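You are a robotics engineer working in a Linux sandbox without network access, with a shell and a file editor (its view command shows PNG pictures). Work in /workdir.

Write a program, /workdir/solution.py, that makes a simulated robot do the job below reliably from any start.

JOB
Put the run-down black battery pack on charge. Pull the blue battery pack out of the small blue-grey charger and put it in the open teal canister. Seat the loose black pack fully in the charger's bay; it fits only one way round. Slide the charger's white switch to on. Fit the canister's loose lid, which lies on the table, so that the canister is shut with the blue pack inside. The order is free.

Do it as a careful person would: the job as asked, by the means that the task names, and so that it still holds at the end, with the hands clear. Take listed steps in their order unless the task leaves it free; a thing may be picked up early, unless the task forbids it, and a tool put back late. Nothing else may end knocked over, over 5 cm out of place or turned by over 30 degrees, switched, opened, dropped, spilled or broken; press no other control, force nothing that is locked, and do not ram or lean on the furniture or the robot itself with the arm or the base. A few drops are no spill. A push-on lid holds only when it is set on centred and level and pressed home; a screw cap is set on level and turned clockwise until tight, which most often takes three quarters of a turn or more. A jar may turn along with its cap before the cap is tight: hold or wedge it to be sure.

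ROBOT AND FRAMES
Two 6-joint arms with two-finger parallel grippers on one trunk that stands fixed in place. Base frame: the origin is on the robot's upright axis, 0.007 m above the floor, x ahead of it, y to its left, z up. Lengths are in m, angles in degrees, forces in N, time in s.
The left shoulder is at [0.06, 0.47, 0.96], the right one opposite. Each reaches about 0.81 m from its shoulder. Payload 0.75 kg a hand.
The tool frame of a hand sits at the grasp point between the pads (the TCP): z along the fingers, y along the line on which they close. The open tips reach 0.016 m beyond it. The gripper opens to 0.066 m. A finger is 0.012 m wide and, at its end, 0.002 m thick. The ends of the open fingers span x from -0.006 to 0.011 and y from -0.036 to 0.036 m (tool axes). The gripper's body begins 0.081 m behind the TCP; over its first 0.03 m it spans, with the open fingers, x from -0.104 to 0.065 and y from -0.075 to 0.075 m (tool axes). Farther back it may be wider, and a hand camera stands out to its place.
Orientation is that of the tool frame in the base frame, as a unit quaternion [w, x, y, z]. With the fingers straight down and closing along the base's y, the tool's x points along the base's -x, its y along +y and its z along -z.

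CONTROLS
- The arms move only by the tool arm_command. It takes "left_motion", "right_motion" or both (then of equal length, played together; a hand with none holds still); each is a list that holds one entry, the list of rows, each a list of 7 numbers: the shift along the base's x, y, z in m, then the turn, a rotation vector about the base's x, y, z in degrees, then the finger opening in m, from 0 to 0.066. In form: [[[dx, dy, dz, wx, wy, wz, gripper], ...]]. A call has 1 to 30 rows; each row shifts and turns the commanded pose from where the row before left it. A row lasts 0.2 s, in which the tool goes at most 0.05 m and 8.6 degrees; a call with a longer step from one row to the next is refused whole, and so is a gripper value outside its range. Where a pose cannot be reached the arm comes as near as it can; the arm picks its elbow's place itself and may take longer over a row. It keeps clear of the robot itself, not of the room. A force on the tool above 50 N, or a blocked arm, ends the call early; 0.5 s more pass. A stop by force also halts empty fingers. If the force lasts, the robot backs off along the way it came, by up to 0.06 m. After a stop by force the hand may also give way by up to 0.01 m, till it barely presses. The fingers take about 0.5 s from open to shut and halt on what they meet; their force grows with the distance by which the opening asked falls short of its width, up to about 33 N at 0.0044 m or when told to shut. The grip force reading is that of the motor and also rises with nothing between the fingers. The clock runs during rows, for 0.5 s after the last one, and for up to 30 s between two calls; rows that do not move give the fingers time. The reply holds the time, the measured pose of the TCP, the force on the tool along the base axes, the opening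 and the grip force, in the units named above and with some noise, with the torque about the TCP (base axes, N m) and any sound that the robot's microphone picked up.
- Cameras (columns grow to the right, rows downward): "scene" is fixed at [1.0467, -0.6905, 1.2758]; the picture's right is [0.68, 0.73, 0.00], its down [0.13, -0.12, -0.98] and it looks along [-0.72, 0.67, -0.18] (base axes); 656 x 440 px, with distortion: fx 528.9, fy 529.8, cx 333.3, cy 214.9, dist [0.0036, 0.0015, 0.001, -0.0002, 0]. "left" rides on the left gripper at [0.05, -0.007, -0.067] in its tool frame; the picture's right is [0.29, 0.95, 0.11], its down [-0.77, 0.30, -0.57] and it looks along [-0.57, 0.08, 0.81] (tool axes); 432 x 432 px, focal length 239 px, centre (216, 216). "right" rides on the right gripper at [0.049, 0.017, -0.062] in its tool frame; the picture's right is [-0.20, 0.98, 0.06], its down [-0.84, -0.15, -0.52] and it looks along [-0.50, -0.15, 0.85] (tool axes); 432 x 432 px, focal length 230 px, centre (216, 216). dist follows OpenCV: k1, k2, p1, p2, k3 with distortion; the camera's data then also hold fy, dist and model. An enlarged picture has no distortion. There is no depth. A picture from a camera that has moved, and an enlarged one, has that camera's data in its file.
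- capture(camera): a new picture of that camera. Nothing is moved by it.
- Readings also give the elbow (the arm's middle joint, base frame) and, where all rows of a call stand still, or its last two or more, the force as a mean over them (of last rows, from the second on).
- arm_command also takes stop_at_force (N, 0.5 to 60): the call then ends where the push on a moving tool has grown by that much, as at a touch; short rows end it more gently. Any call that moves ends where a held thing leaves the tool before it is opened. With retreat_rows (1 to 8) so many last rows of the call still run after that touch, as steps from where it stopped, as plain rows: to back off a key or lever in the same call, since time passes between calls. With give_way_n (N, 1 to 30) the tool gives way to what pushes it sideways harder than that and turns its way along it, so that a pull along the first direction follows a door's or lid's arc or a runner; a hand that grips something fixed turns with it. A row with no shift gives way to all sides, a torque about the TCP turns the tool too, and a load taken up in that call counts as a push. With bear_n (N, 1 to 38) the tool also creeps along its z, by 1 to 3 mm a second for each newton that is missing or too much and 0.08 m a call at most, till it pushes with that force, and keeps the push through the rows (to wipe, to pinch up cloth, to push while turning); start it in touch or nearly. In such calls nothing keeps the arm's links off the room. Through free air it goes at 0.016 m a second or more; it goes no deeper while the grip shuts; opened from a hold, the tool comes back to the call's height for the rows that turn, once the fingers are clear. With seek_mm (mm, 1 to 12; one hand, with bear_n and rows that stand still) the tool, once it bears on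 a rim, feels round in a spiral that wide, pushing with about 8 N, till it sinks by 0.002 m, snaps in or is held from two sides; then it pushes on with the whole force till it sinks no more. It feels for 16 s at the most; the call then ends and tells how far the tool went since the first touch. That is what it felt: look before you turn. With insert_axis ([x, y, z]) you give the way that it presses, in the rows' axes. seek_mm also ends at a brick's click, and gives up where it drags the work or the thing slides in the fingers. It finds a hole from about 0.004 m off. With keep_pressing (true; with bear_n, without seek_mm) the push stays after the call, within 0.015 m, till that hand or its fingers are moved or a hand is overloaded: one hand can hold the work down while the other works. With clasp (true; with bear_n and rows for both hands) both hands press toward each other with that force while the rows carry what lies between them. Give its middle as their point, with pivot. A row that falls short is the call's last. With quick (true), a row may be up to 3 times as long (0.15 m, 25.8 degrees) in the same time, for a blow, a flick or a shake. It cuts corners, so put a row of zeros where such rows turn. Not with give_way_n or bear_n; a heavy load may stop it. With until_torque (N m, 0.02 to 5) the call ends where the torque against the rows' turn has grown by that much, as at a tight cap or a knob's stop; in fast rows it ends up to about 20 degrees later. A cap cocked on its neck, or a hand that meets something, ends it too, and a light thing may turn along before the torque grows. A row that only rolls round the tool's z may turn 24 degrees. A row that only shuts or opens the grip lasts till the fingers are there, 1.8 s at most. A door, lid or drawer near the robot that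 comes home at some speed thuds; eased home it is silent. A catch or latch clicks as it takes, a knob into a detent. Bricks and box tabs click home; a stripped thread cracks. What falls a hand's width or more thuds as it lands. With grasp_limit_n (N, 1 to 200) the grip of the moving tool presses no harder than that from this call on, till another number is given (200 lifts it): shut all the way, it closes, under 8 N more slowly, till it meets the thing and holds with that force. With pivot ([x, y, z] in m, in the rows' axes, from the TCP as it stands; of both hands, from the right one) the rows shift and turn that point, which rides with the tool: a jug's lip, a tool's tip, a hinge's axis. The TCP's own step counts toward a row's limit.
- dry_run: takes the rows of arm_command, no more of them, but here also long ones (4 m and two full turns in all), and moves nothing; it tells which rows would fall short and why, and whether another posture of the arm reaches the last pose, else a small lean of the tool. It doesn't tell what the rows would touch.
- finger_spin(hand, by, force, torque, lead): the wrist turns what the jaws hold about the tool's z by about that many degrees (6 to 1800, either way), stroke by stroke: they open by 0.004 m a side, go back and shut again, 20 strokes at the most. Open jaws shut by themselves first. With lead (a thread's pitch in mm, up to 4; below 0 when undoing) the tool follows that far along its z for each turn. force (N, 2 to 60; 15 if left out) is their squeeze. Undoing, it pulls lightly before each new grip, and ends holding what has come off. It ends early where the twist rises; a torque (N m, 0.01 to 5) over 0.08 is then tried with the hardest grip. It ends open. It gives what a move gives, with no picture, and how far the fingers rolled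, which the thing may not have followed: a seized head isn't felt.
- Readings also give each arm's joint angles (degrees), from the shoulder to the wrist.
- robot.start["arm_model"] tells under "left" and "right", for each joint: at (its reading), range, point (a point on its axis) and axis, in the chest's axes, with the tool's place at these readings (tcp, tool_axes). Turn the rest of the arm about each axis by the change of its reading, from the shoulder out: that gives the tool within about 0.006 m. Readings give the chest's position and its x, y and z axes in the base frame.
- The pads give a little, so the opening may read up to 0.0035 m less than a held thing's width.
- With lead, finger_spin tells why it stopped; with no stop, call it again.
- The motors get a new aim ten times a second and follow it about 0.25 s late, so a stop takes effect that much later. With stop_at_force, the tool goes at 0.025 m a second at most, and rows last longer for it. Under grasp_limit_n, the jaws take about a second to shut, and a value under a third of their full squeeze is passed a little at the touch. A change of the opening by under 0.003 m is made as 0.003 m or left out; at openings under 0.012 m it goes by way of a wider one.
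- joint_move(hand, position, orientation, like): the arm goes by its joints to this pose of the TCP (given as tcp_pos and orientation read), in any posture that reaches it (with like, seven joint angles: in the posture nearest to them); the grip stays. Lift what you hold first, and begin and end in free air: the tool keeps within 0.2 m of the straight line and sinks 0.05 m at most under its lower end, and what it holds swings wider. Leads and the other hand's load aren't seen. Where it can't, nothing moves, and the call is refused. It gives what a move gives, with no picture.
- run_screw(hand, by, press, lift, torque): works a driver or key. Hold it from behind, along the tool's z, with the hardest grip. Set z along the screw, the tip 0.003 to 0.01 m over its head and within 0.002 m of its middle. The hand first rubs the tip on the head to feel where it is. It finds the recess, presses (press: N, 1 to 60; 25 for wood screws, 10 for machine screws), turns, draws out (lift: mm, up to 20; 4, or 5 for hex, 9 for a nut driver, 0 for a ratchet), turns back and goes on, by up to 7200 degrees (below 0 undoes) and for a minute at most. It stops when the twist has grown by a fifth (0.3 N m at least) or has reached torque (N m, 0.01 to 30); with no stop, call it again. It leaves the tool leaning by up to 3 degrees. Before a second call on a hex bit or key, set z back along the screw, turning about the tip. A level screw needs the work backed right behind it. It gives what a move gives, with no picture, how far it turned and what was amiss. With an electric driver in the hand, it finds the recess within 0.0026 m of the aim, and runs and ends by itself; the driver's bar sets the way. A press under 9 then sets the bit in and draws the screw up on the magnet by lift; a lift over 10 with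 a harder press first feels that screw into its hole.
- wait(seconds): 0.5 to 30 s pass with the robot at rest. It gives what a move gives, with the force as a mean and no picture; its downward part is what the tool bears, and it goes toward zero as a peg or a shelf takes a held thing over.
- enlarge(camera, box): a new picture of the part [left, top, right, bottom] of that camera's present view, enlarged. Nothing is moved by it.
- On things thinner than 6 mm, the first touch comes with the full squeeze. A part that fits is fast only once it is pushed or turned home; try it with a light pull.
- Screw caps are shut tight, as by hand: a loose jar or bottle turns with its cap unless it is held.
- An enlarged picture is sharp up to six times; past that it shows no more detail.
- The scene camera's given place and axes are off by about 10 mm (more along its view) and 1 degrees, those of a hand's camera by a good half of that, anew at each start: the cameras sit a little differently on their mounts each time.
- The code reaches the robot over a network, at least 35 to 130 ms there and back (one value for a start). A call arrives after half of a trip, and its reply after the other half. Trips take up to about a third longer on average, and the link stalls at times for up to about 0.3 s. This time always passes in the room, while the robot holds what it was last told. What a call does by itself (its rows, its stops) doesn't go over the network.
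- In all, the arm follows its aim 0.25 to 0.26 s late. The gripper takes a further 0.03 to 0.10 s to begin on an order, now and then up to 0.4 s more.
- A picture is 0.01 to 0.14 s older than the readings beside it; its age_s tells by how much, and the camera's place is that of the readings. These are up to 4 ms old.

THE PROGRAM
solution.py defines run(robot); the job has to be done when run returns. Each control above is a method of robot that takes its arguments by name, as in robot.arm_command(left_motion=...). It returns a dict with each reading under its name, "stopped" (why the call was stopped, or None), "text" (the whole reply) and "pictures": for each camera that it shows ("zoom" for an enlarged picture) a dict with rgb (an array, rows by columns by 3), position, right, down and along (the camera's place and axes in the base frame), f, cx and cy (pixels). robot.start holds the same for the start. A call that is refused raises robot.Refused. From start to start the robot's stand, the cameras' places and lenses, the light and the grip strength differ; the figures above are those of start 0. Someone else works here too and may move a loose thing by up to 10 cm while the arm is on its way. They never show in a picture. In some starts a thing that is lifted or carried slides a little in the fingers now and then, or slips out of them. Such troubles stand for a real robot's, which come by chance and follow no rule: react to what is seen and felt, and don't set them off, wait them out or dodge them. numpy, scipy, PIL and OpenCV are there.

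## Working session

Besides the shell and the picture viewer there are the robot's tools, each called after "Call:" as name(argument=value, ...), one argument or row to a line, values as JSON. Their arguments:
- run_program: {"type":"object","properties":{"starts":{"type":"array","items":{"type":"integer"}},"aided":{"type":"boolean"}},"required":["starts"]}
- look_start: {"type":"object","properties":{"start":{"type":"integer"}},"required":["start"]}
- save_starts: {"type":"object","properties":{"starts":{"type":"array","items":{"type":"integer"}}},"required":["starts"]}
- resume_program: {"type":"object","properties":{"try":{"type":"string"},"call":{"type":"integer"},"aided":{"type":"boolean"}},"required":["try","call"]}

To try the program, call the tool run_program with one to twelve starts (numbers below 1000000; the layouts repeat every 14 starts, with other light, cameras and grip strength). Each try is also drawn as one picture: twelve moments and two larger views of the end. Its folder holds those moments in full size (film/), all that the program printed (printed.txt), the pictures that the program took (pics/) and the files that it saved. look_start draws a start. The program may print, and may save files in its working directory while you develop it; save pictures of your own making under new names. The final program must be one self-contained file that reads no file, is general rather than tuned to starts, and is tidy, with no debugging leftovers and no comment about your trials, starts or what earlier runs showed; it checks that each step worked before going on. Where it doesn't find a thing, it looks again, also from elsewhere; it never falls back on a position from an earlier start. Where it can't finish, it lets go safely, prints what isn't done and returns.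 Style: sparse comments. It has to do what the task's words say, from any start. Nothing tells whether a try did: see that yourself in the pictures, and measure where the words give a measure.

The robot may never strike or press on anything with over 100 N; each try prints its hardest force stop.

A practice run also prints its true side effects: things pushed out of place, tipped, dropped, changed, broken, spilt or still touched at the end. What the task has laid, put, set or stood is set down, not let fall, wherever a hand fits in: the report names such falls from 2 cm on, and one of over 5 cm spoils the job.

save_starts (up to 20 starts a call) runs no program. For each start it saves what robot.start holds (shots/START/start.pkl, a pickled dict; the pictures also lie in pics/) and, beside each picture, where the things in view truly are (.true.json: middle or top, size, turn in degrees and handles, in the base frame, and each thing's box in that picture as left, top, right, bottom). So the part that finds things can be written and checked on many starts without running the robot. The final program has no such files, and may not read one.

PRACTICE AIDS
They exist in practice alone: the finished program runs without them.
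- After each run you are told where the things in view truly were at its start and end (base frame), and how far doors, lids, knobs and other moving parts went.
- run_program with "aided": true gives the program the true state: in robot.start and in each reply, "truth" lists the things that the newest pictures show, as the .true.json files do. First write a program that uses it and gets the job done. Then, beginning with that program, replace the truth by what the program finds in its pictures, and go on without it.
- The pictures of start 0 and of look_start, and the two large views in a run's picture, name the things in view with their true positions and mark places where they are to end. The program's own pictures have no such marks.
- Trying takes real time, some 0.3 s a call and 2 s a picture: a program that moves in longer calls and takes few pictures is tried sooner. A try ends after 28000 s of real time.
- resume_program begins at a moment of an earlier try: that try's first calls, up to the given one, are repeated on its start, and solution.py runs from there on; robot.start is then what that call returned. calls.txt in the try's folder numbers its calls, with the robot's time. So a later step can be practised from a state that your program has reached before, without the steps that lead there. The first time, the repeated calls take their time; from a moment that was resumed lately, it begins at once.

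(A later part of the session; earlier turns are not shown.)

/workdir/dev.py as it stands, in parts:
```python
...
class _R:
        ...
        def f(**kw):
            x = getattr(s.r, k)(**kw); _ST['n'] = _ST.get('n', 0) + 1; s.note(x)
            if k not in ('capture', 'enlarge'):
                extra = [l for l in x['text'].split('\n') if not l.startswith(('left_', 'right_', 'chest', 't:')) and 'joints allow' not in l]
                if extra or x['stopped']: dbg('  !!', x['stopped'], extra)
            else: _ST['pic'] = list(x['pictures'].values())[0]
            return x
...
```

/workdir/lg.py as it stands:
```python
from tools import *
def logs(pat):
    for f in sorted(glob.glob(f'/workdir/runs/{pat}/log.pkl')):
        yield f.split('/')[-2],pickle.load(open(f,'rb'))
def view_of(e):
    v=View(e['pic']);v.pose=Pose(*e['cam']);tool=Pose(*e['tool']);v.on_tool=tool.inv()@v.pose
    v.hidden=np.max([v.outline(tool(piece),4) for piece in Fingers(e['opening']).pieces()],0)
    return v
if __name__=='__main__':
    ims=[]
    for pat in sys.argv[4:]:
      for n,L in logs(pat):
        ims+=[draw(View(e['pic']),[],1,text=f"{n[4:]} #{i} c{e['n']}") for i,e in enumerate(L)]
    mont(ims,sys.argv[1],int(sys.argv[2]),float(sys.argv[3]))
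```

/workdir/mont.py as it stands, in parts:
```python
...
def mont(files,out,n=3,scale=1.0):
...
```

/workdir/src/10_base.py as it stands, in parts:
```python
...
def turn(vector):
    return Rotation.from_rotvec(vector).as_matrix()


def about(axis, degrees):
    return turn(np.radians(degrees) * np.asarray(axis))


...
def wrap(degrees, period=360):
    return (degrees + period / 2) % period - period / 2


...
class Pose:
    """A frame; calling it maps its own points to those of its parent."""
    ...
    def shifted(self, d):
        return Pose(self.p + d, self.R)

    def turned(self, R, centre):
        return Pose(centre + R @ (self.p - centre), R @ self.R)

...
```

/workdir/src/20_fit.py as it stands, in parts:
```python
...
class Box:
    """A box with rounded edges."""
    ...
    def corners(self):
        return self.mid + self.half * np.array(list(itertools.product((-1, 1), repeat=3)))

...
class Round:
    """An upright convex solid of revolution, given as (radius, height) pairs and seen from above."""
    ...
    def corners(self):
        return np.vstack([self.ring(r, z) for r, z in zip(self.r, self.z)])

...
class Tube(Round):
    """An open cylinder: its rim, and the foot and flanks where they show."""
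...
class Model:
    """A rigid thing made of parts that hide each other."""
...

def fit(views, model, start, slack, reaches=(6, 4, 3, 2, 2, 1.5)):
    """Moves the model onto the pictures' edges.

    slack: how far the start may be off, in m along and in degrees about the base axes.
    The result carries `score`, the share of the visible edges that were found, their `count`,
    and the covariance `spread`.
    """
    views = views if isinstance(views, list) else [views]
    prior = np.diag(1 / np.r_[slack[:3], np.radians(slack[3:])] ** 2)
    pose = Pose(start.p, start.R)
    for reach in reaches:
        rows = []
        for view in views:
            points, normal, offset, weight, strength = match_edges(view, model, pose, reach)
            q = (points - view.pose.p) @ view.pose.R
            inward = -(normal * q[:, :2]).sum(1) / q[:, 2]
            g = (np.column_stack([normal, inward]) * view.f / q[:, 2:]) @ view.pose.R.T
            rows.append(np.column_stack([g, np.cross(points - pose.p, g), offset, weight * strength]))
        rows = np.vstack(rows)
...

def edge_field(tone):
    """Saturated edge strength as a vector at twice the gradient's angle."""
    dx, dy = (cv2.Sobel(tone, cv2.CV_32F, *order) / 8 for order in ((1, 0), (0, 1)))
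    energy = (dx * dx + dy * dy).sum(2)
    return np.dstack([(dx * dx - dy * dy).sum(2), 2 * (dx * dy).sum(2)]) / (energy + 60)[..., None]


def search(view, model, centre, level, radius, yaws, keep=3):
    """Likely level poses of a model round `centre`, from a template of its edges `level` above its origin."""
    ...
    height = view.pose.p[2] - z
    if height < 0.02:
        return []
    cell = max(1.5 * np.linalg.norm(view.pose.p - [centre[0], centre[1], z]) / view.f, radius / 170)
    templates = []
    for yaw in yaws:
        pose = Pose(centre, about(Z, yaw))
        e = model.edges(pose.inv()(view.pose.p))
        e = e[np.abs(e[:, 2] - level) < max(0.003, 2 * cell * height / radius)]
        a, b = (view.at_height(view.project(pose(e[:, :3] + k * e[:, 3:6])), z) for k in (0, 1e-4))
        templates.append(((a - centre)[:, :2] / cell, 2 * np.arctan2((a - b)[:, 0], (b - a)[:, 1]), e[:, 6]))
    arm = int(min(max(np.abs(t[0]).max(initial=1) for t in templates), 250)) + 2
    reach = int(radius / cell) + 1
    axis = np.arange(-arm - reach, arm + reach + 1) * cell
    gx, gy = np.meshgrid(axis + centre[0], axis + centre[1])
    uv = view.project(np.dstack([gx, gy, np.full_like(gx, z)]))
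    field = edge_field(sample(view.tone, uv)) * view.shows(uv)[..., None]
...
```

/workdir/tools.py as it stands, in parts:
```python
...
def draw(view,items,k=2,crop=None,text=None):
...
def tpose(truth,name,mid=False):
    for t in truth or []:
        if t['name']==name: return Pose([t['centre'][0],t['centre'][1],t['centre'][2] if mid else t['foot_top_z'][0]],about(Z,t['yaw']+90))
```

```bash
cd /workdir && cat > src/40_things.py <<'E'
# ---------------------------------------------------------------- the things

PACK_SIZE = np.array([0.024, 0.046, 0.03])
BAY = np.array([0.02, 0, 0.0337])  # foot of a seated pack in the charger's frame, whose x points to its rear
DECK, COLLAR = 0.0297, 0.0377
SWITCH_OFF, SWITCH_TRAVEL = np.array([-0.028, -0.012, 0.037]), 0.014
CAN_RADIUS, CAN_HEIGHT, CAN_FLOOR = 0.053, 0.135, 0.004
LID_RADIUS, SKIRT, KNOB, LID_HEIGHT = 0.0555, 0.015, 0.039, 0.044


def pack_box(foot=(0, 0, 0), size=PACK_SIZE, **weights):
    return Box(foot - size * [0.5, 0.5, 0], foot + size * [0.5, 0.5, 1], 0.002, **weights)


def switch_box(slid=0.0, **weights):
    middle, half = SWITCH_OFF - slid * Y, np.array([0.008, 0.007, 0.007])
    return Box(middle - half, middle + half, 0.002, **weights)


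def charger_model(*more):
    return Model(Box([-0.05, -0.05, 0], [0.05, 0.05, DECK], 0.0035),
                 Box([0.0045, -0.0267, DECK - 0.001], [0.0355, 0.0267, COLLAR], 0.001, weight=0.5), *more)


PACK = Model(pack_box())
CANISTER = Model(Tube([(CAN_RADIUS - 0.0005, 0), (CAN_RADIUS - 0.0005, CAN_HEIGHT)]))
LID = Model(Round([(LID_RADIUS, 0.0005), (LID_RADIUS, SKIRT - 0.002), (0.053, 0.0165), (0.03, 0.024)]),
            Round([(0.008, 0.034), (0.0107, 0.037), (0.0107, 0.041), (0.008, LID_HEIGHT)], count=24))


E
cat > t5.py <<'E'
from lg import *
import time
CH=charger_model(pack_box(BAY),switch_box())
K={'ch':('battery charger',CH,DECK,np.arange(-45,45,6)),'lid':('lid',LID,0.008,[0]),'can':('canister',CANISTER,CAN_HEIGHT,[0]),'pk':('black battery pack',PACK,0.03,np.arange(-90,90,10))}
name,M,level,yaws=K[sys.argv[1]];idx=eval(sys.argv[2]);rad=float(sys.argv[3]);ims=[]
for n,L in logs('01[01]_*'):
    if len(L)<7: L=[L[0],L[0],L[1],L[2],L[3],L[4],L[4]]
    for i in idx:
        e=L[i];v=view_of(e);T=tpose(e['truth'],name) or tpose(L[-1]['truth'],name);t0=time.time()
        c=search(v,M,T.p+[.3*rad,-.3*rad,0],level,rad,yaws,keep=4)
        F=[fit(v,M,p,[.01,.01,.01,2,2,5]) for p in c]
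        if not F: print(n,i,'none');continue
        b=max(F,key=lambda f:f.score*min(1,f.count/40))
        print(n,i,((b.p-T.p)*1e3).round(0),round(wrap(b.yaw-T.yaw,180),1),'tilt',round(b.tilt,1),[(round(f.score,2),int(f.count),int(np.linalg.norm(f.p-T.p)*1e3)) for f in F],round(time.time()-t0,2))
        ims.append(draw(v,[(M,b)],int(sys.argv[4]),crop=300,text=f'{n[4:]} {i} {b.score:.2f}'))
mont(ims,'pics/a.png',7,0.85)
E
sed -i 's/max(0.003, 2 \* cell \* height \/ radius)/max(0.009, 2 * cell * height \/ radius)/' src/20_fit.py
python3 t5.py ch [0,4] 0.15 1 | sed 's/np.float64//g'
```

```text
010_start14 0 [-6. 14. -7.] 0.3 tilt 1.6 [((0.89), 209, 16), ((0.55), 208, 15), ((0.59), 208, 20), ((0.38), 208, 40)] 0.2
010_start14 4 [ 1. 10. -4.] 0.7 tilt 1.8 [((0.89), 180, 10), ((0.4), 185, 17), ((0.44), 173, 16), ((0.29), 174, 30)] 0.29
010_start16 0 [ 9. 14. 12.] 2.4 tilt 2.3 [((0.9), 204, 20), ((0.59), 176, 30), ((0.63), 207, 18), ((0.44), 131, 55)] 0.2
010_start16 4 [-4. 18.  2.] 3.7 tilt 0.5 [((0.6), 164, 18), ((0.36), 166, 24), ((0.37), 155, 25), ((0.34), 128, 49)] 0.29
010_start18 0 [-12. -15. -15.] -1.4 tilt 1.1 [((0.93), 208, 24), ((0.7), 208, 21), ((0.47), 208, 37), ((0.4), 185, 35)] 0.2
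010_start18 4 [  0. -12.  -8.] -2.7 tilt 1.9 [((0.92), 177, 14), ((0.19), 176, 23), ((0.3), 174, 16), ((0.17), 144, 81)] 0.3
010_start29 0 [-1. -8. -2.] 2.0 tilt 1.7 [((0.91), 208, 8), ((0.66), 208, 10), ((0.63), 208, 11), ((0.38), 169, 48)] 0.18
010_start29 4 [-1. -4. -2.] 1.5 tilt 2.5 [((0.93), 178, 4), ((0.39), 187, 13), ((0.39), 179, 15), ((0.29), 153, 52)] 0.28
010_start3 0 [  1. -24.  -1.] -3.6 tilt 1.2 [((0.84), 188, 24), ((0.48), 189, 27), ((0.64), 189, 25), ((0.39), 198, 77)] 0.22
010_start3 4 [  6. -10.  -2.] -2.7 tilt 1.6 [((0.91), 172, 11), ((0.38), 181, 21), ((0.45), 166, 13), ((0.31), 194, 41)] 0.27
010_start5 0 [  9. -13.  12.] 0.2 tilt 2.3 [((0.84), 189, 20), ((0.6), 194, 25), ((0.51), 196, 16), ((0.34), 202, 86)] 0.17
010_start5 4 [ -3. -12.   6.] -0.5 tilt 2.5 [((0.93), 167, 13), ((0.36), 174, 14), ((0.26), 134, 92), ((0.25), 133, 90)] 0.23
010_start6 0 [-8.  9. -7.] -1.8 tilt 2.3 [((0.91), 202, 14), ((0.55), 209, 21), ((0.49), 207, 7), ((0.41), 180, 32)] 0.17
010_start6 4 [-4.  1. -3.] -2.6 tilt 3.0 [((0.93), 184, 5), ((0.38), 191, 10), ((0.47), 176, 18), ((0.27), 169, 46)] 0.25
011_start10 0 [7. 4. 7.] 0.6 tilt 1.7 [((0.91), 205, 10), ((0.6), 205, 18), ((0.62), 205, 8), ((0.35), 184, 53)] 0.18
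011_start10 4 [-2.  8.  5.] 1.8 tilt 1.6 [((0.93), 182, 9), ((0.4), 189, 14), ((0.39), 173, 20), ((0.35), 190, 23)] 0.26
011_start11 0 [-6.  4. -5.] 1.3 tilt 0.6 [((0.93), 208, 8), ((0.58), 211, 9), ((0.51), 211, 21), ((0.36), 184, 39)] 0.18
011_start11 4 [-3. -2. -2.] 0.1 tilt 0.5 [((0.92), 185, 4), ((0.42), 194, 11), ((0.39), 175, 16), ((0.26), 170, 48)] 0.27
011_start12 0 [-14.   8. -11.] 0.6 tilt 1.7 [((0.91), 206, 19), ((0.53), 206, 12), ((0.35), 208, 33), ((0.45), 222, 30)] 0.18
011_start12 4 [-2. -4. -6.] -1.1 tilt 0.4 [((0.5), 170, 14), ((0.51), 179, 7), ((0.22), 155, 42), ((0.19), 133, 91)] 0.26
011_start13 0 [-4.  3. -3.] 1.2 tilt 0.5 [((0.89), 212, 5), ((0.61), 209, 14), ((0.62), 212, 7), ((0.35), 202, 36)] 0.16
011_start13 4 [-3. -0. -1.] 0.9 tilt 0.1 [((0.91), 165, 3), ((0.36), 167, 10), ((0.38), 159, 15), ((0.28), 182, 46)] 0.23
011_start7 0 [-2. -4. -0.] -1.4 tilt 0.7 [((0.87), 199, 4), ((0.56), 198, 13), ((0.52), 198, 11), ((0.24), 193, 98)] 0.2
011_start7 4 [-3. -1.  0.] -1.3 tilt 1.0 [((0.89), 177, 2), ((0.38), 188, 11), ((0.44), 167, 16), ((0.1), 106, 94)] 0.27
011_start8 0 [-17.   8. -19.] 0.5 tilt 0.5 [((0.54), 201, 32), ((0.83), 207, 26), ((0.33), 188, 42), ((0.37), 206, 16)] 0.19
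011_start8 4 [-3. 19. -7.] 3.1 tilt 1.3 [((0.53), 165, 20), ((0.43), 165, 23), ((0.29), 176, 23), ((0.25), 190, 45)] 0.25
011_start9 0 [  7. -34.   2.] 1.5 tilt 3.6 [((0.83), 198, 34), ((0.54), 182, 38), ((0.44), 201, 32), ((0.36), 186, 70)] 0.19
011_start9 4 [  7. -14.  -4.] 1.4 tilt 2.6 [((0.64), 184, 16), ((0.44), 188, 20), ((0.23), 176, 84), ((0.22), 153, 84)] 0.28
```

View /workdir/pics/a.png

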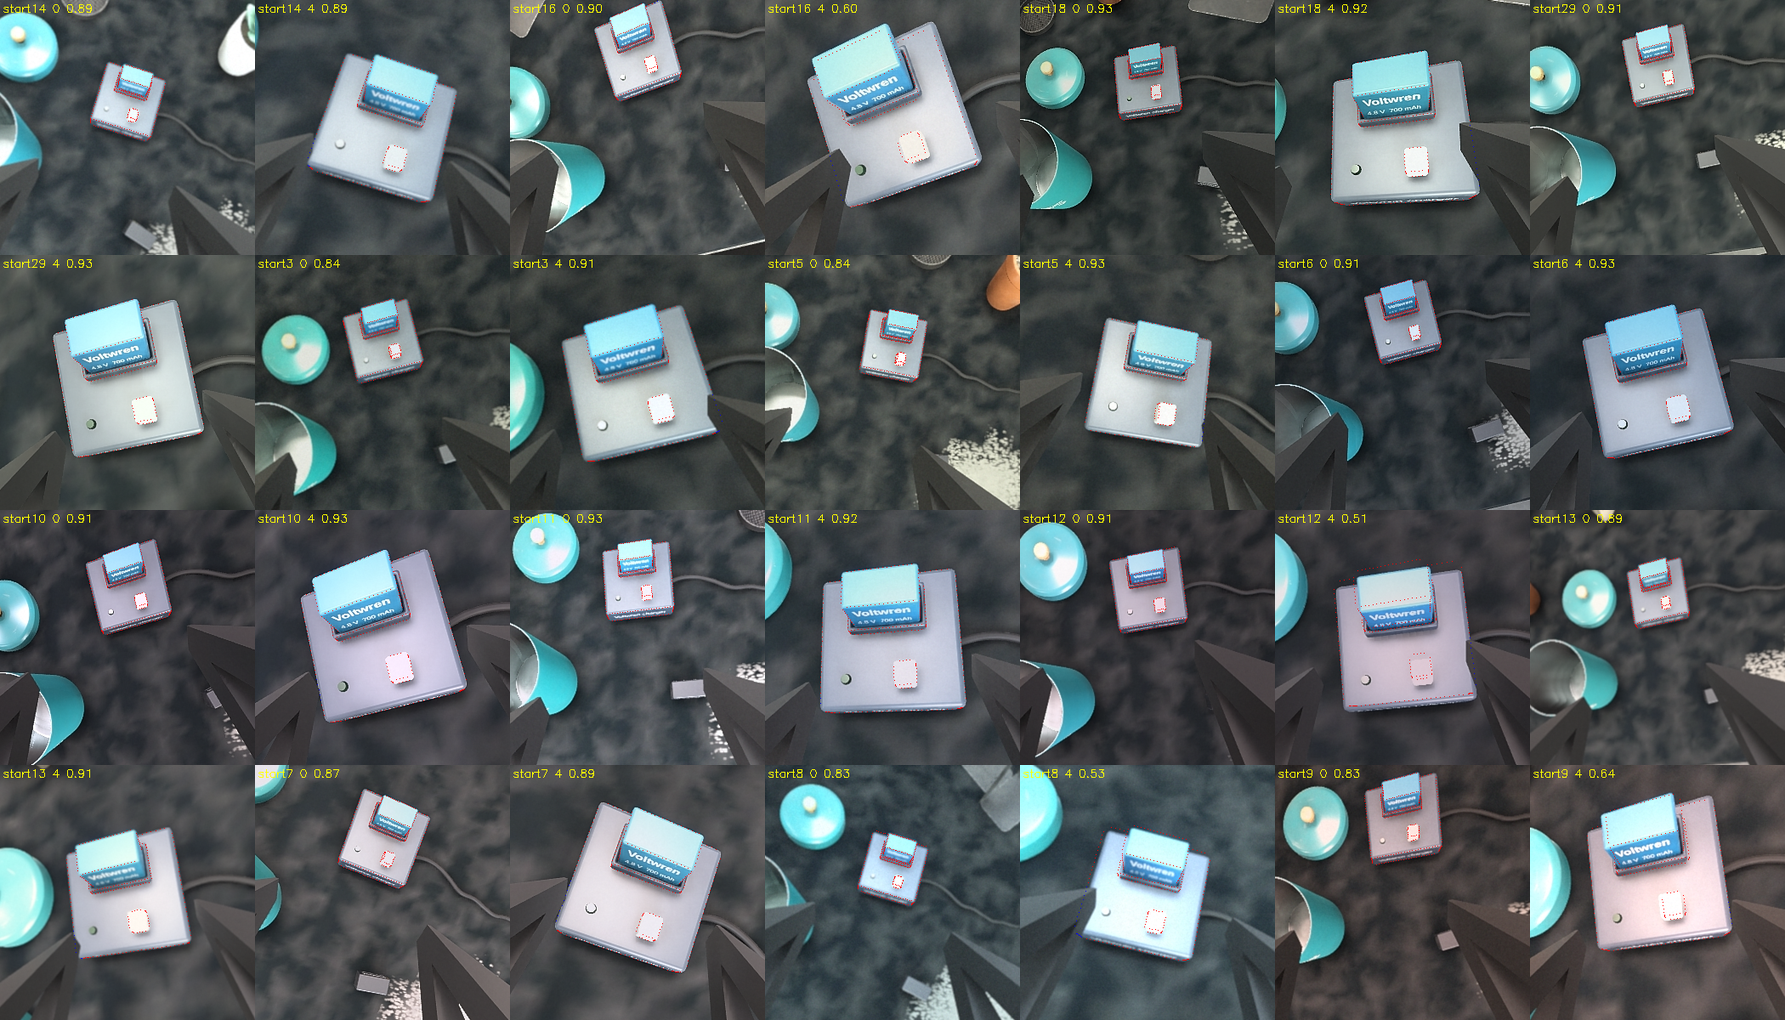

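```bash
cd /workdir && python3 - <<'E'
import re
s=open('src/20_fit.py').read()
s=s.replace('''def fit(views, model, start, slack, reaches=(6, 4, 3, 2, 2, 1.5)):''','''def fit(views, model, start, slack, first=None, reaches=(6, 4, 3, 2, 2, 1.5)):''')
s=s.replace('''    pose = Pose(start.p, start.R)
    for reach in reaches:''','''    pose = first or start
    for reach in reaches:''')
s=s.replace('''def edge_field(tone):''','''def polish(views, model, start, slack, tries=12, enough=0.88):
    """The best of several fits, each begun a little off the best so far."""
    best, rng = fit(views, model, start, slack), np.random.default_rng(0)
    middle = model.corners().mean(0)
    for _ in range(tries):
        if best.score > enough:
            break
        off = rng.normal(size=6) * np.minimum(slack, [0.002, 0.002, 0.004, 3, 3, 2])
        first = best.turned(turn(np.radians(off[3:])), best(middle)).shifted(off[:3])
        best = max(best, fit(views, model, start, slack, first), key=lambda f: f.score)
    return best


def edge_field(tone):''')
open('src/20_fit.py','w').write(s)
s=open('t5.py').read()
s=s.replace("        print(n,i,((b","        b=polish(v,M,Pose(b.p,about(Z,b.yaw)),[.01,.01,.01,3,3,5]);print(round(b.score,2),end=' ')\n        print(n,i,((b")
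open('t5.py','w').write(s)
E
python3 t5.py ch [4] 0.15 1 | sed 's/np.float64//g' | cut -c1-70;  python3 t5.py lid [0,6] 0.15 1 | sed 's/np.float64//g'
```

```text
0.89 010_start14 4 [ 1. 10. -4.] 0.7 tilt 1.9 [((0.89), 180, 10), ((0.
0.92 010_start16 4 [-4. 15.  6.] 3.7 tilt 2.4 [((0.6), 164, 18), ((0.3
0.93 010_start18 4 [  0. -12.  -8.] -2.7 tilt 2.0 [((0.92), 177, 14), 
0.93 010_start29 4 [-1. -4. -2.] 1.5 tilt 2.6 [((0.93), 178, 4), ((0.3
0.91 010_start3 4 [  6. -10.  -2.] -2.8 tilt 1.7 [((0.91), 172, 11), (
0.93 010_start5 4 [ -3. -12.   6.] -0.6 tilt 2.7 [((0.93), 167, 13), (
0.93 010_start6 4 [-4.  1. -3.] -2.6 tilt 3.1 [((0.93), 184, 5), ((0.3
0.94 011_start10 4 [-2.  8.  5.] 1.8 tilt 1.6 [((0.93), 182, 9), ((0.4
0.92 011_start11 4 [-3. -2. -2.] 0.1 tilt 0.5 [((0.92), 185, 4), ((0.4
0.93 011_start12 4 [-7. -3. -7.] -1.8 tilt 2.6 [((0.5), 170, 14), ((0.
0.91 011_start13 4 [-3. -0. -1.] 0.9 tilt 0.1 [((0.91), 165, 3), ((0.3
0.89 011_start7 4 [-3. -1.  0.] -1.3 tilt 1.0 [((0.89), 177, 2), ((0.3
0.85 011_start8 4 [ -3.  18. -12.] 2.7 tilt 3.2 [((0.53), 165, 20), ((
0.93 011_start9 4 [  7. -15.  -3.] 1.1 tilt 6.5 [((0.64), 184, 16), ((
0.97 010_start14 0 [-8. 12.  2.] 20.0 tilt 2.3 [((0.97), 96, 14), ((0.42), 96, 17), ((0.41), 96, 188), ((0.25), 96, 22)] 0.04
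0.98 010_start14 6 [-5. 11. -4.] 20.0 tilt 1.0 [((0.97), 96, 12), ((0.35), 96, 16), ((0.36), 96, 5), ((0.45), 96, 146)] 0.04
0.96 010_start16 0 [ 1. 14. 13.] -57.0 tilt 3.4 [((0.67), 96, 28), ((0.93), 96, 18), ((0.41), 96, 40), ((0.4), 96, 199)] 0.04
0.96 010_start16 6 [ 0. 13. 14.] -57.0 tilt 4.2 [((0.58), 96, 19), ((0.4), 96, 13), ((0.3), 96, 24), ((0.45), 96, 36)] 0.06
0.96 010_start18 0 [ -8. -17. -19.] 59.0 tilt 1.3 [((0.95), 96, 25), ((0.52), 96, 19), ((0.52), 96, 186), ((0.54), 96, 196)] 0.03
0.98 010_start18 6 [ -5. -17. -15.] 59.0 tilt 0.8 [((0.96), 71, 22), ((0.39), 69, 26), ((0.35), 81, 13), ((0.48), 96, 133)] 0.04
0.98 010_start29 0 [-8. -6. -8.] -3.0 tilt 1.4 [((0.97), 96, 13), ((0.32), 96, 4), ((0.47), 96, 201), ((0.33), 96, 32)] 0.03
0.94 010_start29 6 [ 3. -9.  2.] -3.0 tilt 2.3 [((0.92), 92, 9), ((0.29), 96, 14), ((0.3), 92, 5), ((0.31), 91, 19)] 0.04
0.99 010_start3 0 [ 10. -27.  -2.] -17.0 tilt 2.1 [((0.98), 96, 28), ((0.42), 96, 28), ((0.36), 96, 168), ((0.32), 96, 21)] 0.04
0.98 010_start3 6 [ -0. -16. -10.] -17.0 tilt 2.0 [((0.93), 79, 17), ((0.31), 84, 15), ((0.32), 79, 24), ((0.27), 84, 2)] 0.04
0.88 010_start5 0 [  8. -14.  10.] -30.0 tilt 3.4 [((0.6), 96, 17), ((0.35), 96, 23), ((0.84), 96, 18), ((0.28), 83, 107)] 0.05
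0.96 010_start5 6 [  3. -12.  10.] -30.0 tilt 3.3 [((0.67), 78, 14), ((0.88), 72, 16), ((0.34), 96, 150), ((0.45), 76, 22)] 0.04
0.96 010_start6 0 [-4.  8.  2.] -44.0 tilt 2.8 [((0.94), 96, 8), ((0.47), 96, 15), ((0.43), 96, 197), ((0.37), 96, 6)] 0.03
0.97 010_start6 6 [-7.  2. -5.] -44.0 tilt 2.6 [((0.95), 96, 9), ((0.47), 96, 8), ((0.41), 96, 10), ((0.23), 96, 12)] 0.04
0.97 011_start10 0 [ 5.  4. 10.] -10.0 tilt 2.7 [((0.67), 96, 20), ((0.97), 96, 11), ((0.45), 96, 195), ((0.27), 96, 30)] 0.04
0.96 011_start10 6 [ 2.  6. 10.] -10.0 tilt 3.3 [((0.7), 89, 12), ((0.39), 87, 3), ((0.35), 90, 23), ((0.37), 90, 15)] 0.06
0.98 011_start11 0 [-9.  6. -4.] -1.0 tilt 0.9 [((0.98), 96, 11), ((0.48), 83, 8), ((0.48), 96, 171), ((0.33), 96, 15)] 0.03
0.97 011_start11 6 [-2. -2. -1.] -1.0 tilt 1.2 [((0.97), 96, 2), ((0.39), 96, 5), ((0.29), 96, 11), ((0.4), 96, 4)] 0.04
0.96 011_start12 0 [-16.   9.  -9.] -3.0 tilt 1.8 [((0.96), 96, 20), ((0.4), 96, 15), ((0.38), 96, 166), ((0.29), 96, 23)] 0.04
0.97 011_start12 6 [-8.  1. -8.] -3.0 tilt 1.5 [((0.97), 83, 11), ((0.37), 88, 3), ((0.23), 96, 16), ((0.26), 96, 107)] 0.04
0.98 011_start13 0 [-9.  3.  1.] 8.0 tilt 1.5 [((0.98), 96, 9), ((0.98), 96, 9), ((0.38), 96, 138), ((0.36), 96, 10)] 0.03
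0.96 011_start13 6 [-2. -0.  4.] 8.0 tilt 1.8 [((0.95), 82, 4), ((0.3), 86, 18), ((0.95), 82, 4), ((0.26), 96, 127)] 0.04
1.0 011_start7 0 [ 5. -4.  1.] 31.0 tilt 0.2 [((1.0), 31, 5), ((0.86), 27, 12), ((0.36), 96, 197), ((0.24), 96, 117)] 0.03
0.96 011_start7 6 [1. 0. 5.] 31.0 tilt 2.5 [((0.96), 93, 5), ((0.33), 96, 20), ((0.5), 96, 14), ((0.2), 93, 14)] 0.04
0.98 011_start8 0 [-21.   8. -21.] 26.0 tilt 2.3 [((0.42), 96, 36), ((0.49), 96, 27), ((0.44), 96, 176), ((0.28), 96, 29)] 0.03
0.97 011_start8 6 [-11.  12. -17.] 26.0 tilt 1.8 [((0.96), 96, 23), ((0.34), 96, 16), ((0.26), 96, 19), ((0.27), 96, 26)] 0.04
0.95 011_start9 0 [  6. -36.  -9.] -41.0 tilt 4.4 [((0.84), 96, 37), ((0.51), 96, 33), ((0.43), 96, 176), ((0.31), 96, 28)] 0.04
0.67 011_start9 6 [  6. -26.   3.] -41.0 tilt 2.2 [((0.64), 82, 26), ((0.49), 83, 28), ((0.59), 29, 176), ((0.46), 35, 176)] 0.1
```

View /workdir/pics/a.png

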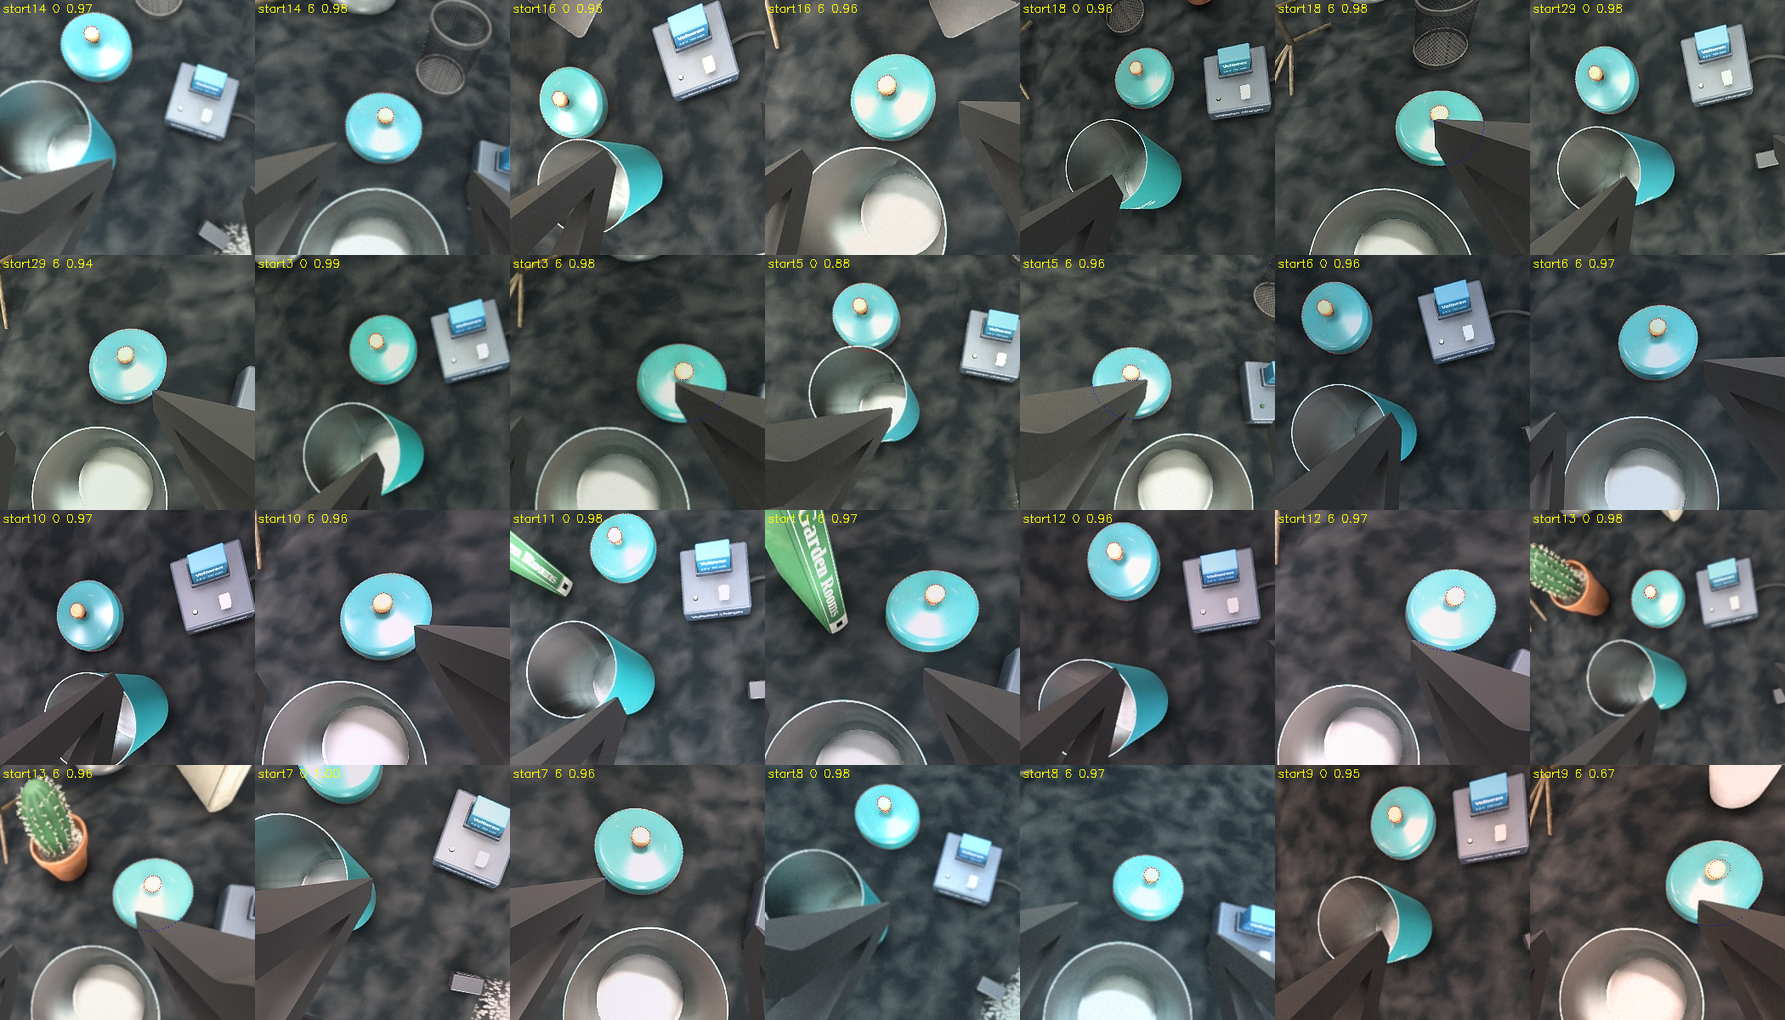

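```bash
cd /workdir && python3 t5.py can [0,5] 0.15 1 | sed 's/np.float64//g' | cut -c1-130; cp pics/a.png pics/b.png;  python3 t5.py pk [2,3] 0.15 2 | sed 's/np.float64//g'
```

```text
0.97 010_start14 0 [-6. 11.  4.] 5.0 tilt 2.3 [((0.95), 65, 13), ((0.26), 126, 115), ((0.31), 120, 118), ((0.32), 140, 97)] 0.05
0.94 010_start14 5 [-5. 10. -3.] 4.9 tilt 2.1 [((0.95), 76, 11), ((0.33), 67, 12), ((0.26), 139, 97), ((0.33), 64, 18)] 0.1
0.97 010_start16 0 [3. 6. 8.] 0.0 tilt 2.7 [((0.97), 108, 10), ((0.28), 137, 98), ((0.33), 111, 195), ((0.3), 110, 33)] 0.05
0.91 010_start16 5 [-0. 13.  9.] -0.0 tilt 2.5 [((0.79), 76, 13), ((0.29), 76, 7), ((0.26), 64, 23), ((0.35), 93, 95)] 0.06
0.91 010_start18 0 [ -8. -13.  -8.] 5.0 tilt 2.0 [((0.98), 115, 17), ((0.38), 138, 111), ((0.3), 140, 132), ((0.27), 134, 157)] 0.
0.92 010_start18 5 [  1. -14.  -9.] 5.0 tilt 0.9 [((0.71), 63, 15), ((0.26), 115, 48), ((0.25), 118, 68), ((0.29), 59, 30)] 0.07
0.99 010_start29 0 [ -8. -13.  -4.] 6.0 tilt 2.0 [((0.99), 110, 15), ((0.35), 138, 106), ((0.24), 139, 120), ((0.26), 140, 121)] 0
0.89 010_start29 5 [ 1. -5. -1.] 6.0 tilt 0.7 [((0.88), 69, 4), ((0.26), 72, 9), ((0.29), 60, 39), ((0.29), 69, 51)] 0.06
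0.96 010_start3 0 [ 11. -17.  -3.] -4.0 tilt 1.7 [((0.96), 112, 20), ((0.4), 135, 119), ((0.3), 137, 117), ((0.22), 137, 145)] 0.0
0.98 010_start3 5 [ 2. -7. -7.] -4.0 tilt 1.1 [((0.62), 59, 8), ((0.31), 72, 20), ((0.27), 139, 188), ((0.25), 66, 14)] 0.08
0.94 010_start5 0 [  8. -14.   1.] -6.0 tilt 2.8 [((0.94), 93, 16), ((0.4), 107, 31), ((0.36), 138, 198), ((0.34), 137, 185)] 0.05
0.95 010_start5 5 [  1. -11.   9.] -6.0 tilt 1.7 [((0.81), 76, 12), ((0.37), 72, 18), ((0.33), 66, 9), ((0.27), 140, 117)] 0.1
0.96 010_start6 0 [-5. 11.  4.] 1.9 tilt 2.4 [((0.95), 84, 12), ((0.29), 140, 102), ((0.23), 127, 139), ((0.24), 129, 133)] 0.05
0.97 010_start6 5 [-9.  8. -3.] 1.9 tilt 3.4 [((0.9), 69, 10), ((0.31), 64, 17), ((0.31), 66, 17), ((0.31), 119, 100)] 0.05
0.97 011_start10 0 [5. 2. 6.] 1.0 tilt 1.8 [((0.97), 95, 8), ((0.23), 138, 127), ((0.21), 126, 105), ((0.26), 114, 41)] 0.05
0.88 011_start10 5 [2. 7. 6.] 1.0 tilt 1.9 [((0.79), 70, 8), ((0.31), 65, 4), ((0.28), 72, 15), ((0.27), 59, 39)] 0.1
0.99 011_start11 0 [-10.  -0.   0.] 7.0 tilt 0.8 [((0.99), 106, 9), ((0.28), 138, 195), ((0.34), 133, 118), ((0.29), 120, 55)] 0.0
0.96 011_start11 5 [-5. -1. -3.] 7.0 tilt 0.8 [((0.96), 68, 5), ((0.32), 113, 94), ((0.36), 61, 40), ((0.26), 67, 13)] 0.06
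0.97 011_start12 0 [-16.   5.   2.] 0.9 tilt 2.7 [((0.96), 104, 16), ((0.19), 136, 127), ((0.19), 138, 121), ((0.3), 114, 157)] 0.
0.95 011_start12 5 [-11.   2.  -9.] 1.0 tilt 2.1 [((0.46), 64, 9), ((0.53), 65, 11), ((0.22), 103, 91), ((0.23), 62, 22)] 0.05
0.98 011_start13 0 [-8. -2.  4.] 7.0 tilt 0.7 [((0.98), 107, 9), ((0.32), 139, 131), ((0.41), 139, 100), ((0.36), 138, 103)] 0.04
0.86 011_start13 5 [-4.  0. -0.] 7.0 tilt 0.3 [((0.86), 67, 4), ((0.27), 142, 165), ((0.29), 141, 146), ((0.23), 127, 51)] 0.1
0.98 011_start7 0 [ 3. -1.  2.] 2.0 tilt 0.5 [((0.92), 57, 4), ((0.38), 135, 197), ((0.28), 72, 132), ((0.25), 120, 173)] 0.05
0.88 011_start7 5 [-1. -1.  1.] 2.0 tilt 0.7 [((0.89), 69, 2), ((0.3), 72, 13), ((0.27), 139, 104), ((0.33), 80, 9)] 0.05
0.8 011_start8 0 [-19.   2.  -2.] 4.0 tilt 1.3 [((0.76), 49, 17), ((0.35), 128, 137), ((0.37), 138, 91), ((0.33), 126, 90)] 0.1
0.97 011_start8 5 [-15.   3. -12.] 4.0 tilt 3.8 [((0.5), 63, 19), ((0.49), 66, 12), ((0.36), 67, 22), ((0.35), 132, 82)] 0.08
0.98 011_start9 0 [  6. -37. -12.] 5.0 tilt 5.5 [((0.62), 113, 37), ((0.33), 135, 123), ((0.42), 103, 21), ((0.29), 138, 118)] 0.0
0.85 011_start9 5 [ 12. -21.   2.] 4.9 tilt 3.0 [((0.69), 77, 19), ((0.28), 72, 5), ((0.27), 65, 32), ((0.26), 62, 38)] 0.11
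0.95 010_start14 2 [-3. 13. -7.] -0.6 tilt 0.7 [((0.91), 61, 13), ((0.47), 62, 144), ((0.5), 50, 34), ((0.48), 59, 174)] 0.11
0.89 010_start14 3 [ 1. 10. -5.] 0.1 tilt 1.2 [((0.88), 61, 10), ((0.45), 50, 29), ((0.52), 50, 34), ((0.65), 61, 9)] 0.3
0.94 010_start16 2 [10.  8. -2.] 0.4 tilt 0.9 [((0.41), 66, 167), ((0.91), 46, 13), ((0.5), 54, 185), ((0.58), 59, 135)] 0.11
0.85 010_start16 3 [ 1. 12.  2.] 2.4 tilt 2.8 [((0.86), 57, 12), ((0.57), 61, 11), ((0.44), 66, 67), ((0.4), 66, 69)] 0.38
0.97 010_start18 2 [-12. -13. -12.] -2.2 tilt 0.7 [((0.94), 66, 19), ((0.5), 59, 140), ((0.63), 62, 93), ((0.55), 57, 168)] 0.11
0.93 010_start18 3 [-5. -8. -7.] -2.6 tilt 1.1 [((0.91), 61, 11), ((0.24), 66, 12), ((0.48), 66, 77), ((0.64), 39, 73)] 0.37
0.98 010_start29 2 [  0. -10.  -9.] 2.6 tilt 1.1 [((0.98), 66, 12), ((0.48), 59, 133), ((0.39), 66, 98), ((0.25), 68, 193)] 0.11
0.89 010_start29 3 [-1. -3. -3.] 2.5 tilt 1.0 [((0.92), 61, 4), ((0.39), 50, 19), ((0.44), 50, 27), ((0.49), 66, 16)] 0.32
0.94 010_start3 2 [  5. -19.  -5.] -3.2 tilt 0.5 [((0.92), 59, 19), ((0.59), 62, 129), ((0.57), 59, 162), ((0.54), 59, 29)] 0.11
0.93 010_start3 3 [  6. -12.  -7.] -2.8 tilt 0.7 [((0.93), 61, 15), ((0.4), 67, 141), ((0.32), 62, 112), ((0.31), 50, 23)] 0.31
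0.86 010_start5 2 [  5. -18.   1.] 0.6 tilt 0.4 [((0.86), 59, 18), ((0.61), 62, 145), ((0.78), 27, 170), ((0.54), 67, 117)] 0.2
0.88 010_start5 3 [ -3. -13.   0.] -0.0 tilt 0.2 [((0.88), 66, 12), ((0.73), 57, 33), ((0.54), 50, 8), ((0.56), 61, 32)] 0.27
0.89 010_start6 2 [-9.  9. -1.] 0.1 tilt 0.5 [((0.9), 57, 12), ((0.56), 62, 139), ((0.5), 59, 166), ((0.51), 59, 157)] 0.1
0.91 010_start6 3 [-5.  4. -7.] -3.0 tilt 0.5 [((0.9), 61, 9), ((0.55), 61, 9), ((0.61), 50, 30), ((0.49), 68, 102)] 0.28
0.94 011_start10 2 [ 6.  1. -3.] 0.4 tilt 0.3 [((0.93), 63, 6), ((0.33), 66, 136), ((0.43), 59, 166), ((0.69), 57, 24)] 0.1
0.95 011_start10 3 [ 1.  8. -4.] 1.2 tilt 1.6 [((0.83), 61, 5), ((0.59), 50, 24), ((0.6), 50, 10), ((0.5), 41, 69)] 0.35
0.98 011_start11 2 [-7.  2. -7.] 0.8 tilt 0.8 [((0.97), 66, 9), ((0.61), 62, 101), ((0.48), 59, 133), ((0.44), 59, 151)] 0.11
0.96 011_start11 3 [-4.  1. -3.] 0.2 tilt 1.0 [((0.96), 61, 5), ((0.32), 50, 20), ((0.53), 66, 12), ((0.4), 50, 28)] 0.37
0.96 011_start12 2 [-15.   4. -11.] -0.1 tilt 0.9 [((0.87), 66, 16), ((0.58), 59, 137), ((0.78), 61, 25), ((0.68), 57, 40)] 0.11
0.96 011_start12 3 [-10.   2.  -6.] -1.3 tilt 0.2 [((0.96), 50, 11), ((0.62), 61, 34), ((0.53), 66, 73), ((0.55), 55, 57)] 0.32
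0.91 011_start13 2 [ -3.   2. -10.] 1.3 tilt 0.1 [((0.89), 61, 8), ((0.56), 62, 139), ((0.45), 59, 169), ((0.68), 61, 14)] 0.09
0.98 011_start13 3 [-4.  3. -7.] 1.2 tilt 1.7 [((0.96), 57, 7), ((0.69), 61, 16), ((0.53), 61, 14), ((0.42), 67, 125)] 0.28
0.99 011_start7 2 [-3.  0. -4.] -0.8 tilt 0.4 [((0.98), 66, 4), ((0.46), 66, 135), ((0.52), 62, 168), ((0.56), 68, 167)] 0.13
0.89 011_start7 3 [-4. -3. -2.] -1.4 tilt 0.5 [((0.89), 61, 4), ((0.49), 64, 39), ((0.49), 57, 18), ((0.47), 61, 12)] 0.36
0.88 011_start8 2 [-16.  14.   9.] -0.8 tilt 0.8 [((0.86), 57, 22), ((0.73), 62, 207), ((0.58), 68, 188), ((0.62), 68, 149)] 0.13
0.71 011_start8 3 [ -4.  16. -10.] -0.5 tilt 0.9 [((0.67), 61, 15), ((0.53), 50, 21), ((0.4), 50, 39), ((0.42), 66, 4)] 0.36
0.96 011_start9 2 [ 11. -35.  -8.] 0.5 tilt 1.3 [((0.96), 57, 36), ((0.5), 66, 124), ((0.48), 59, 148), ((0.38), 68, 185)] 0.11
0.88 011_start9 3 [  9. -17.  -9.] 2.9 tilt 0.9 [((0.83), 61, 20), ((0.42), 50, 29), ((0.38), 61, 31), ((0.54), 61, 9)] 0.41
```

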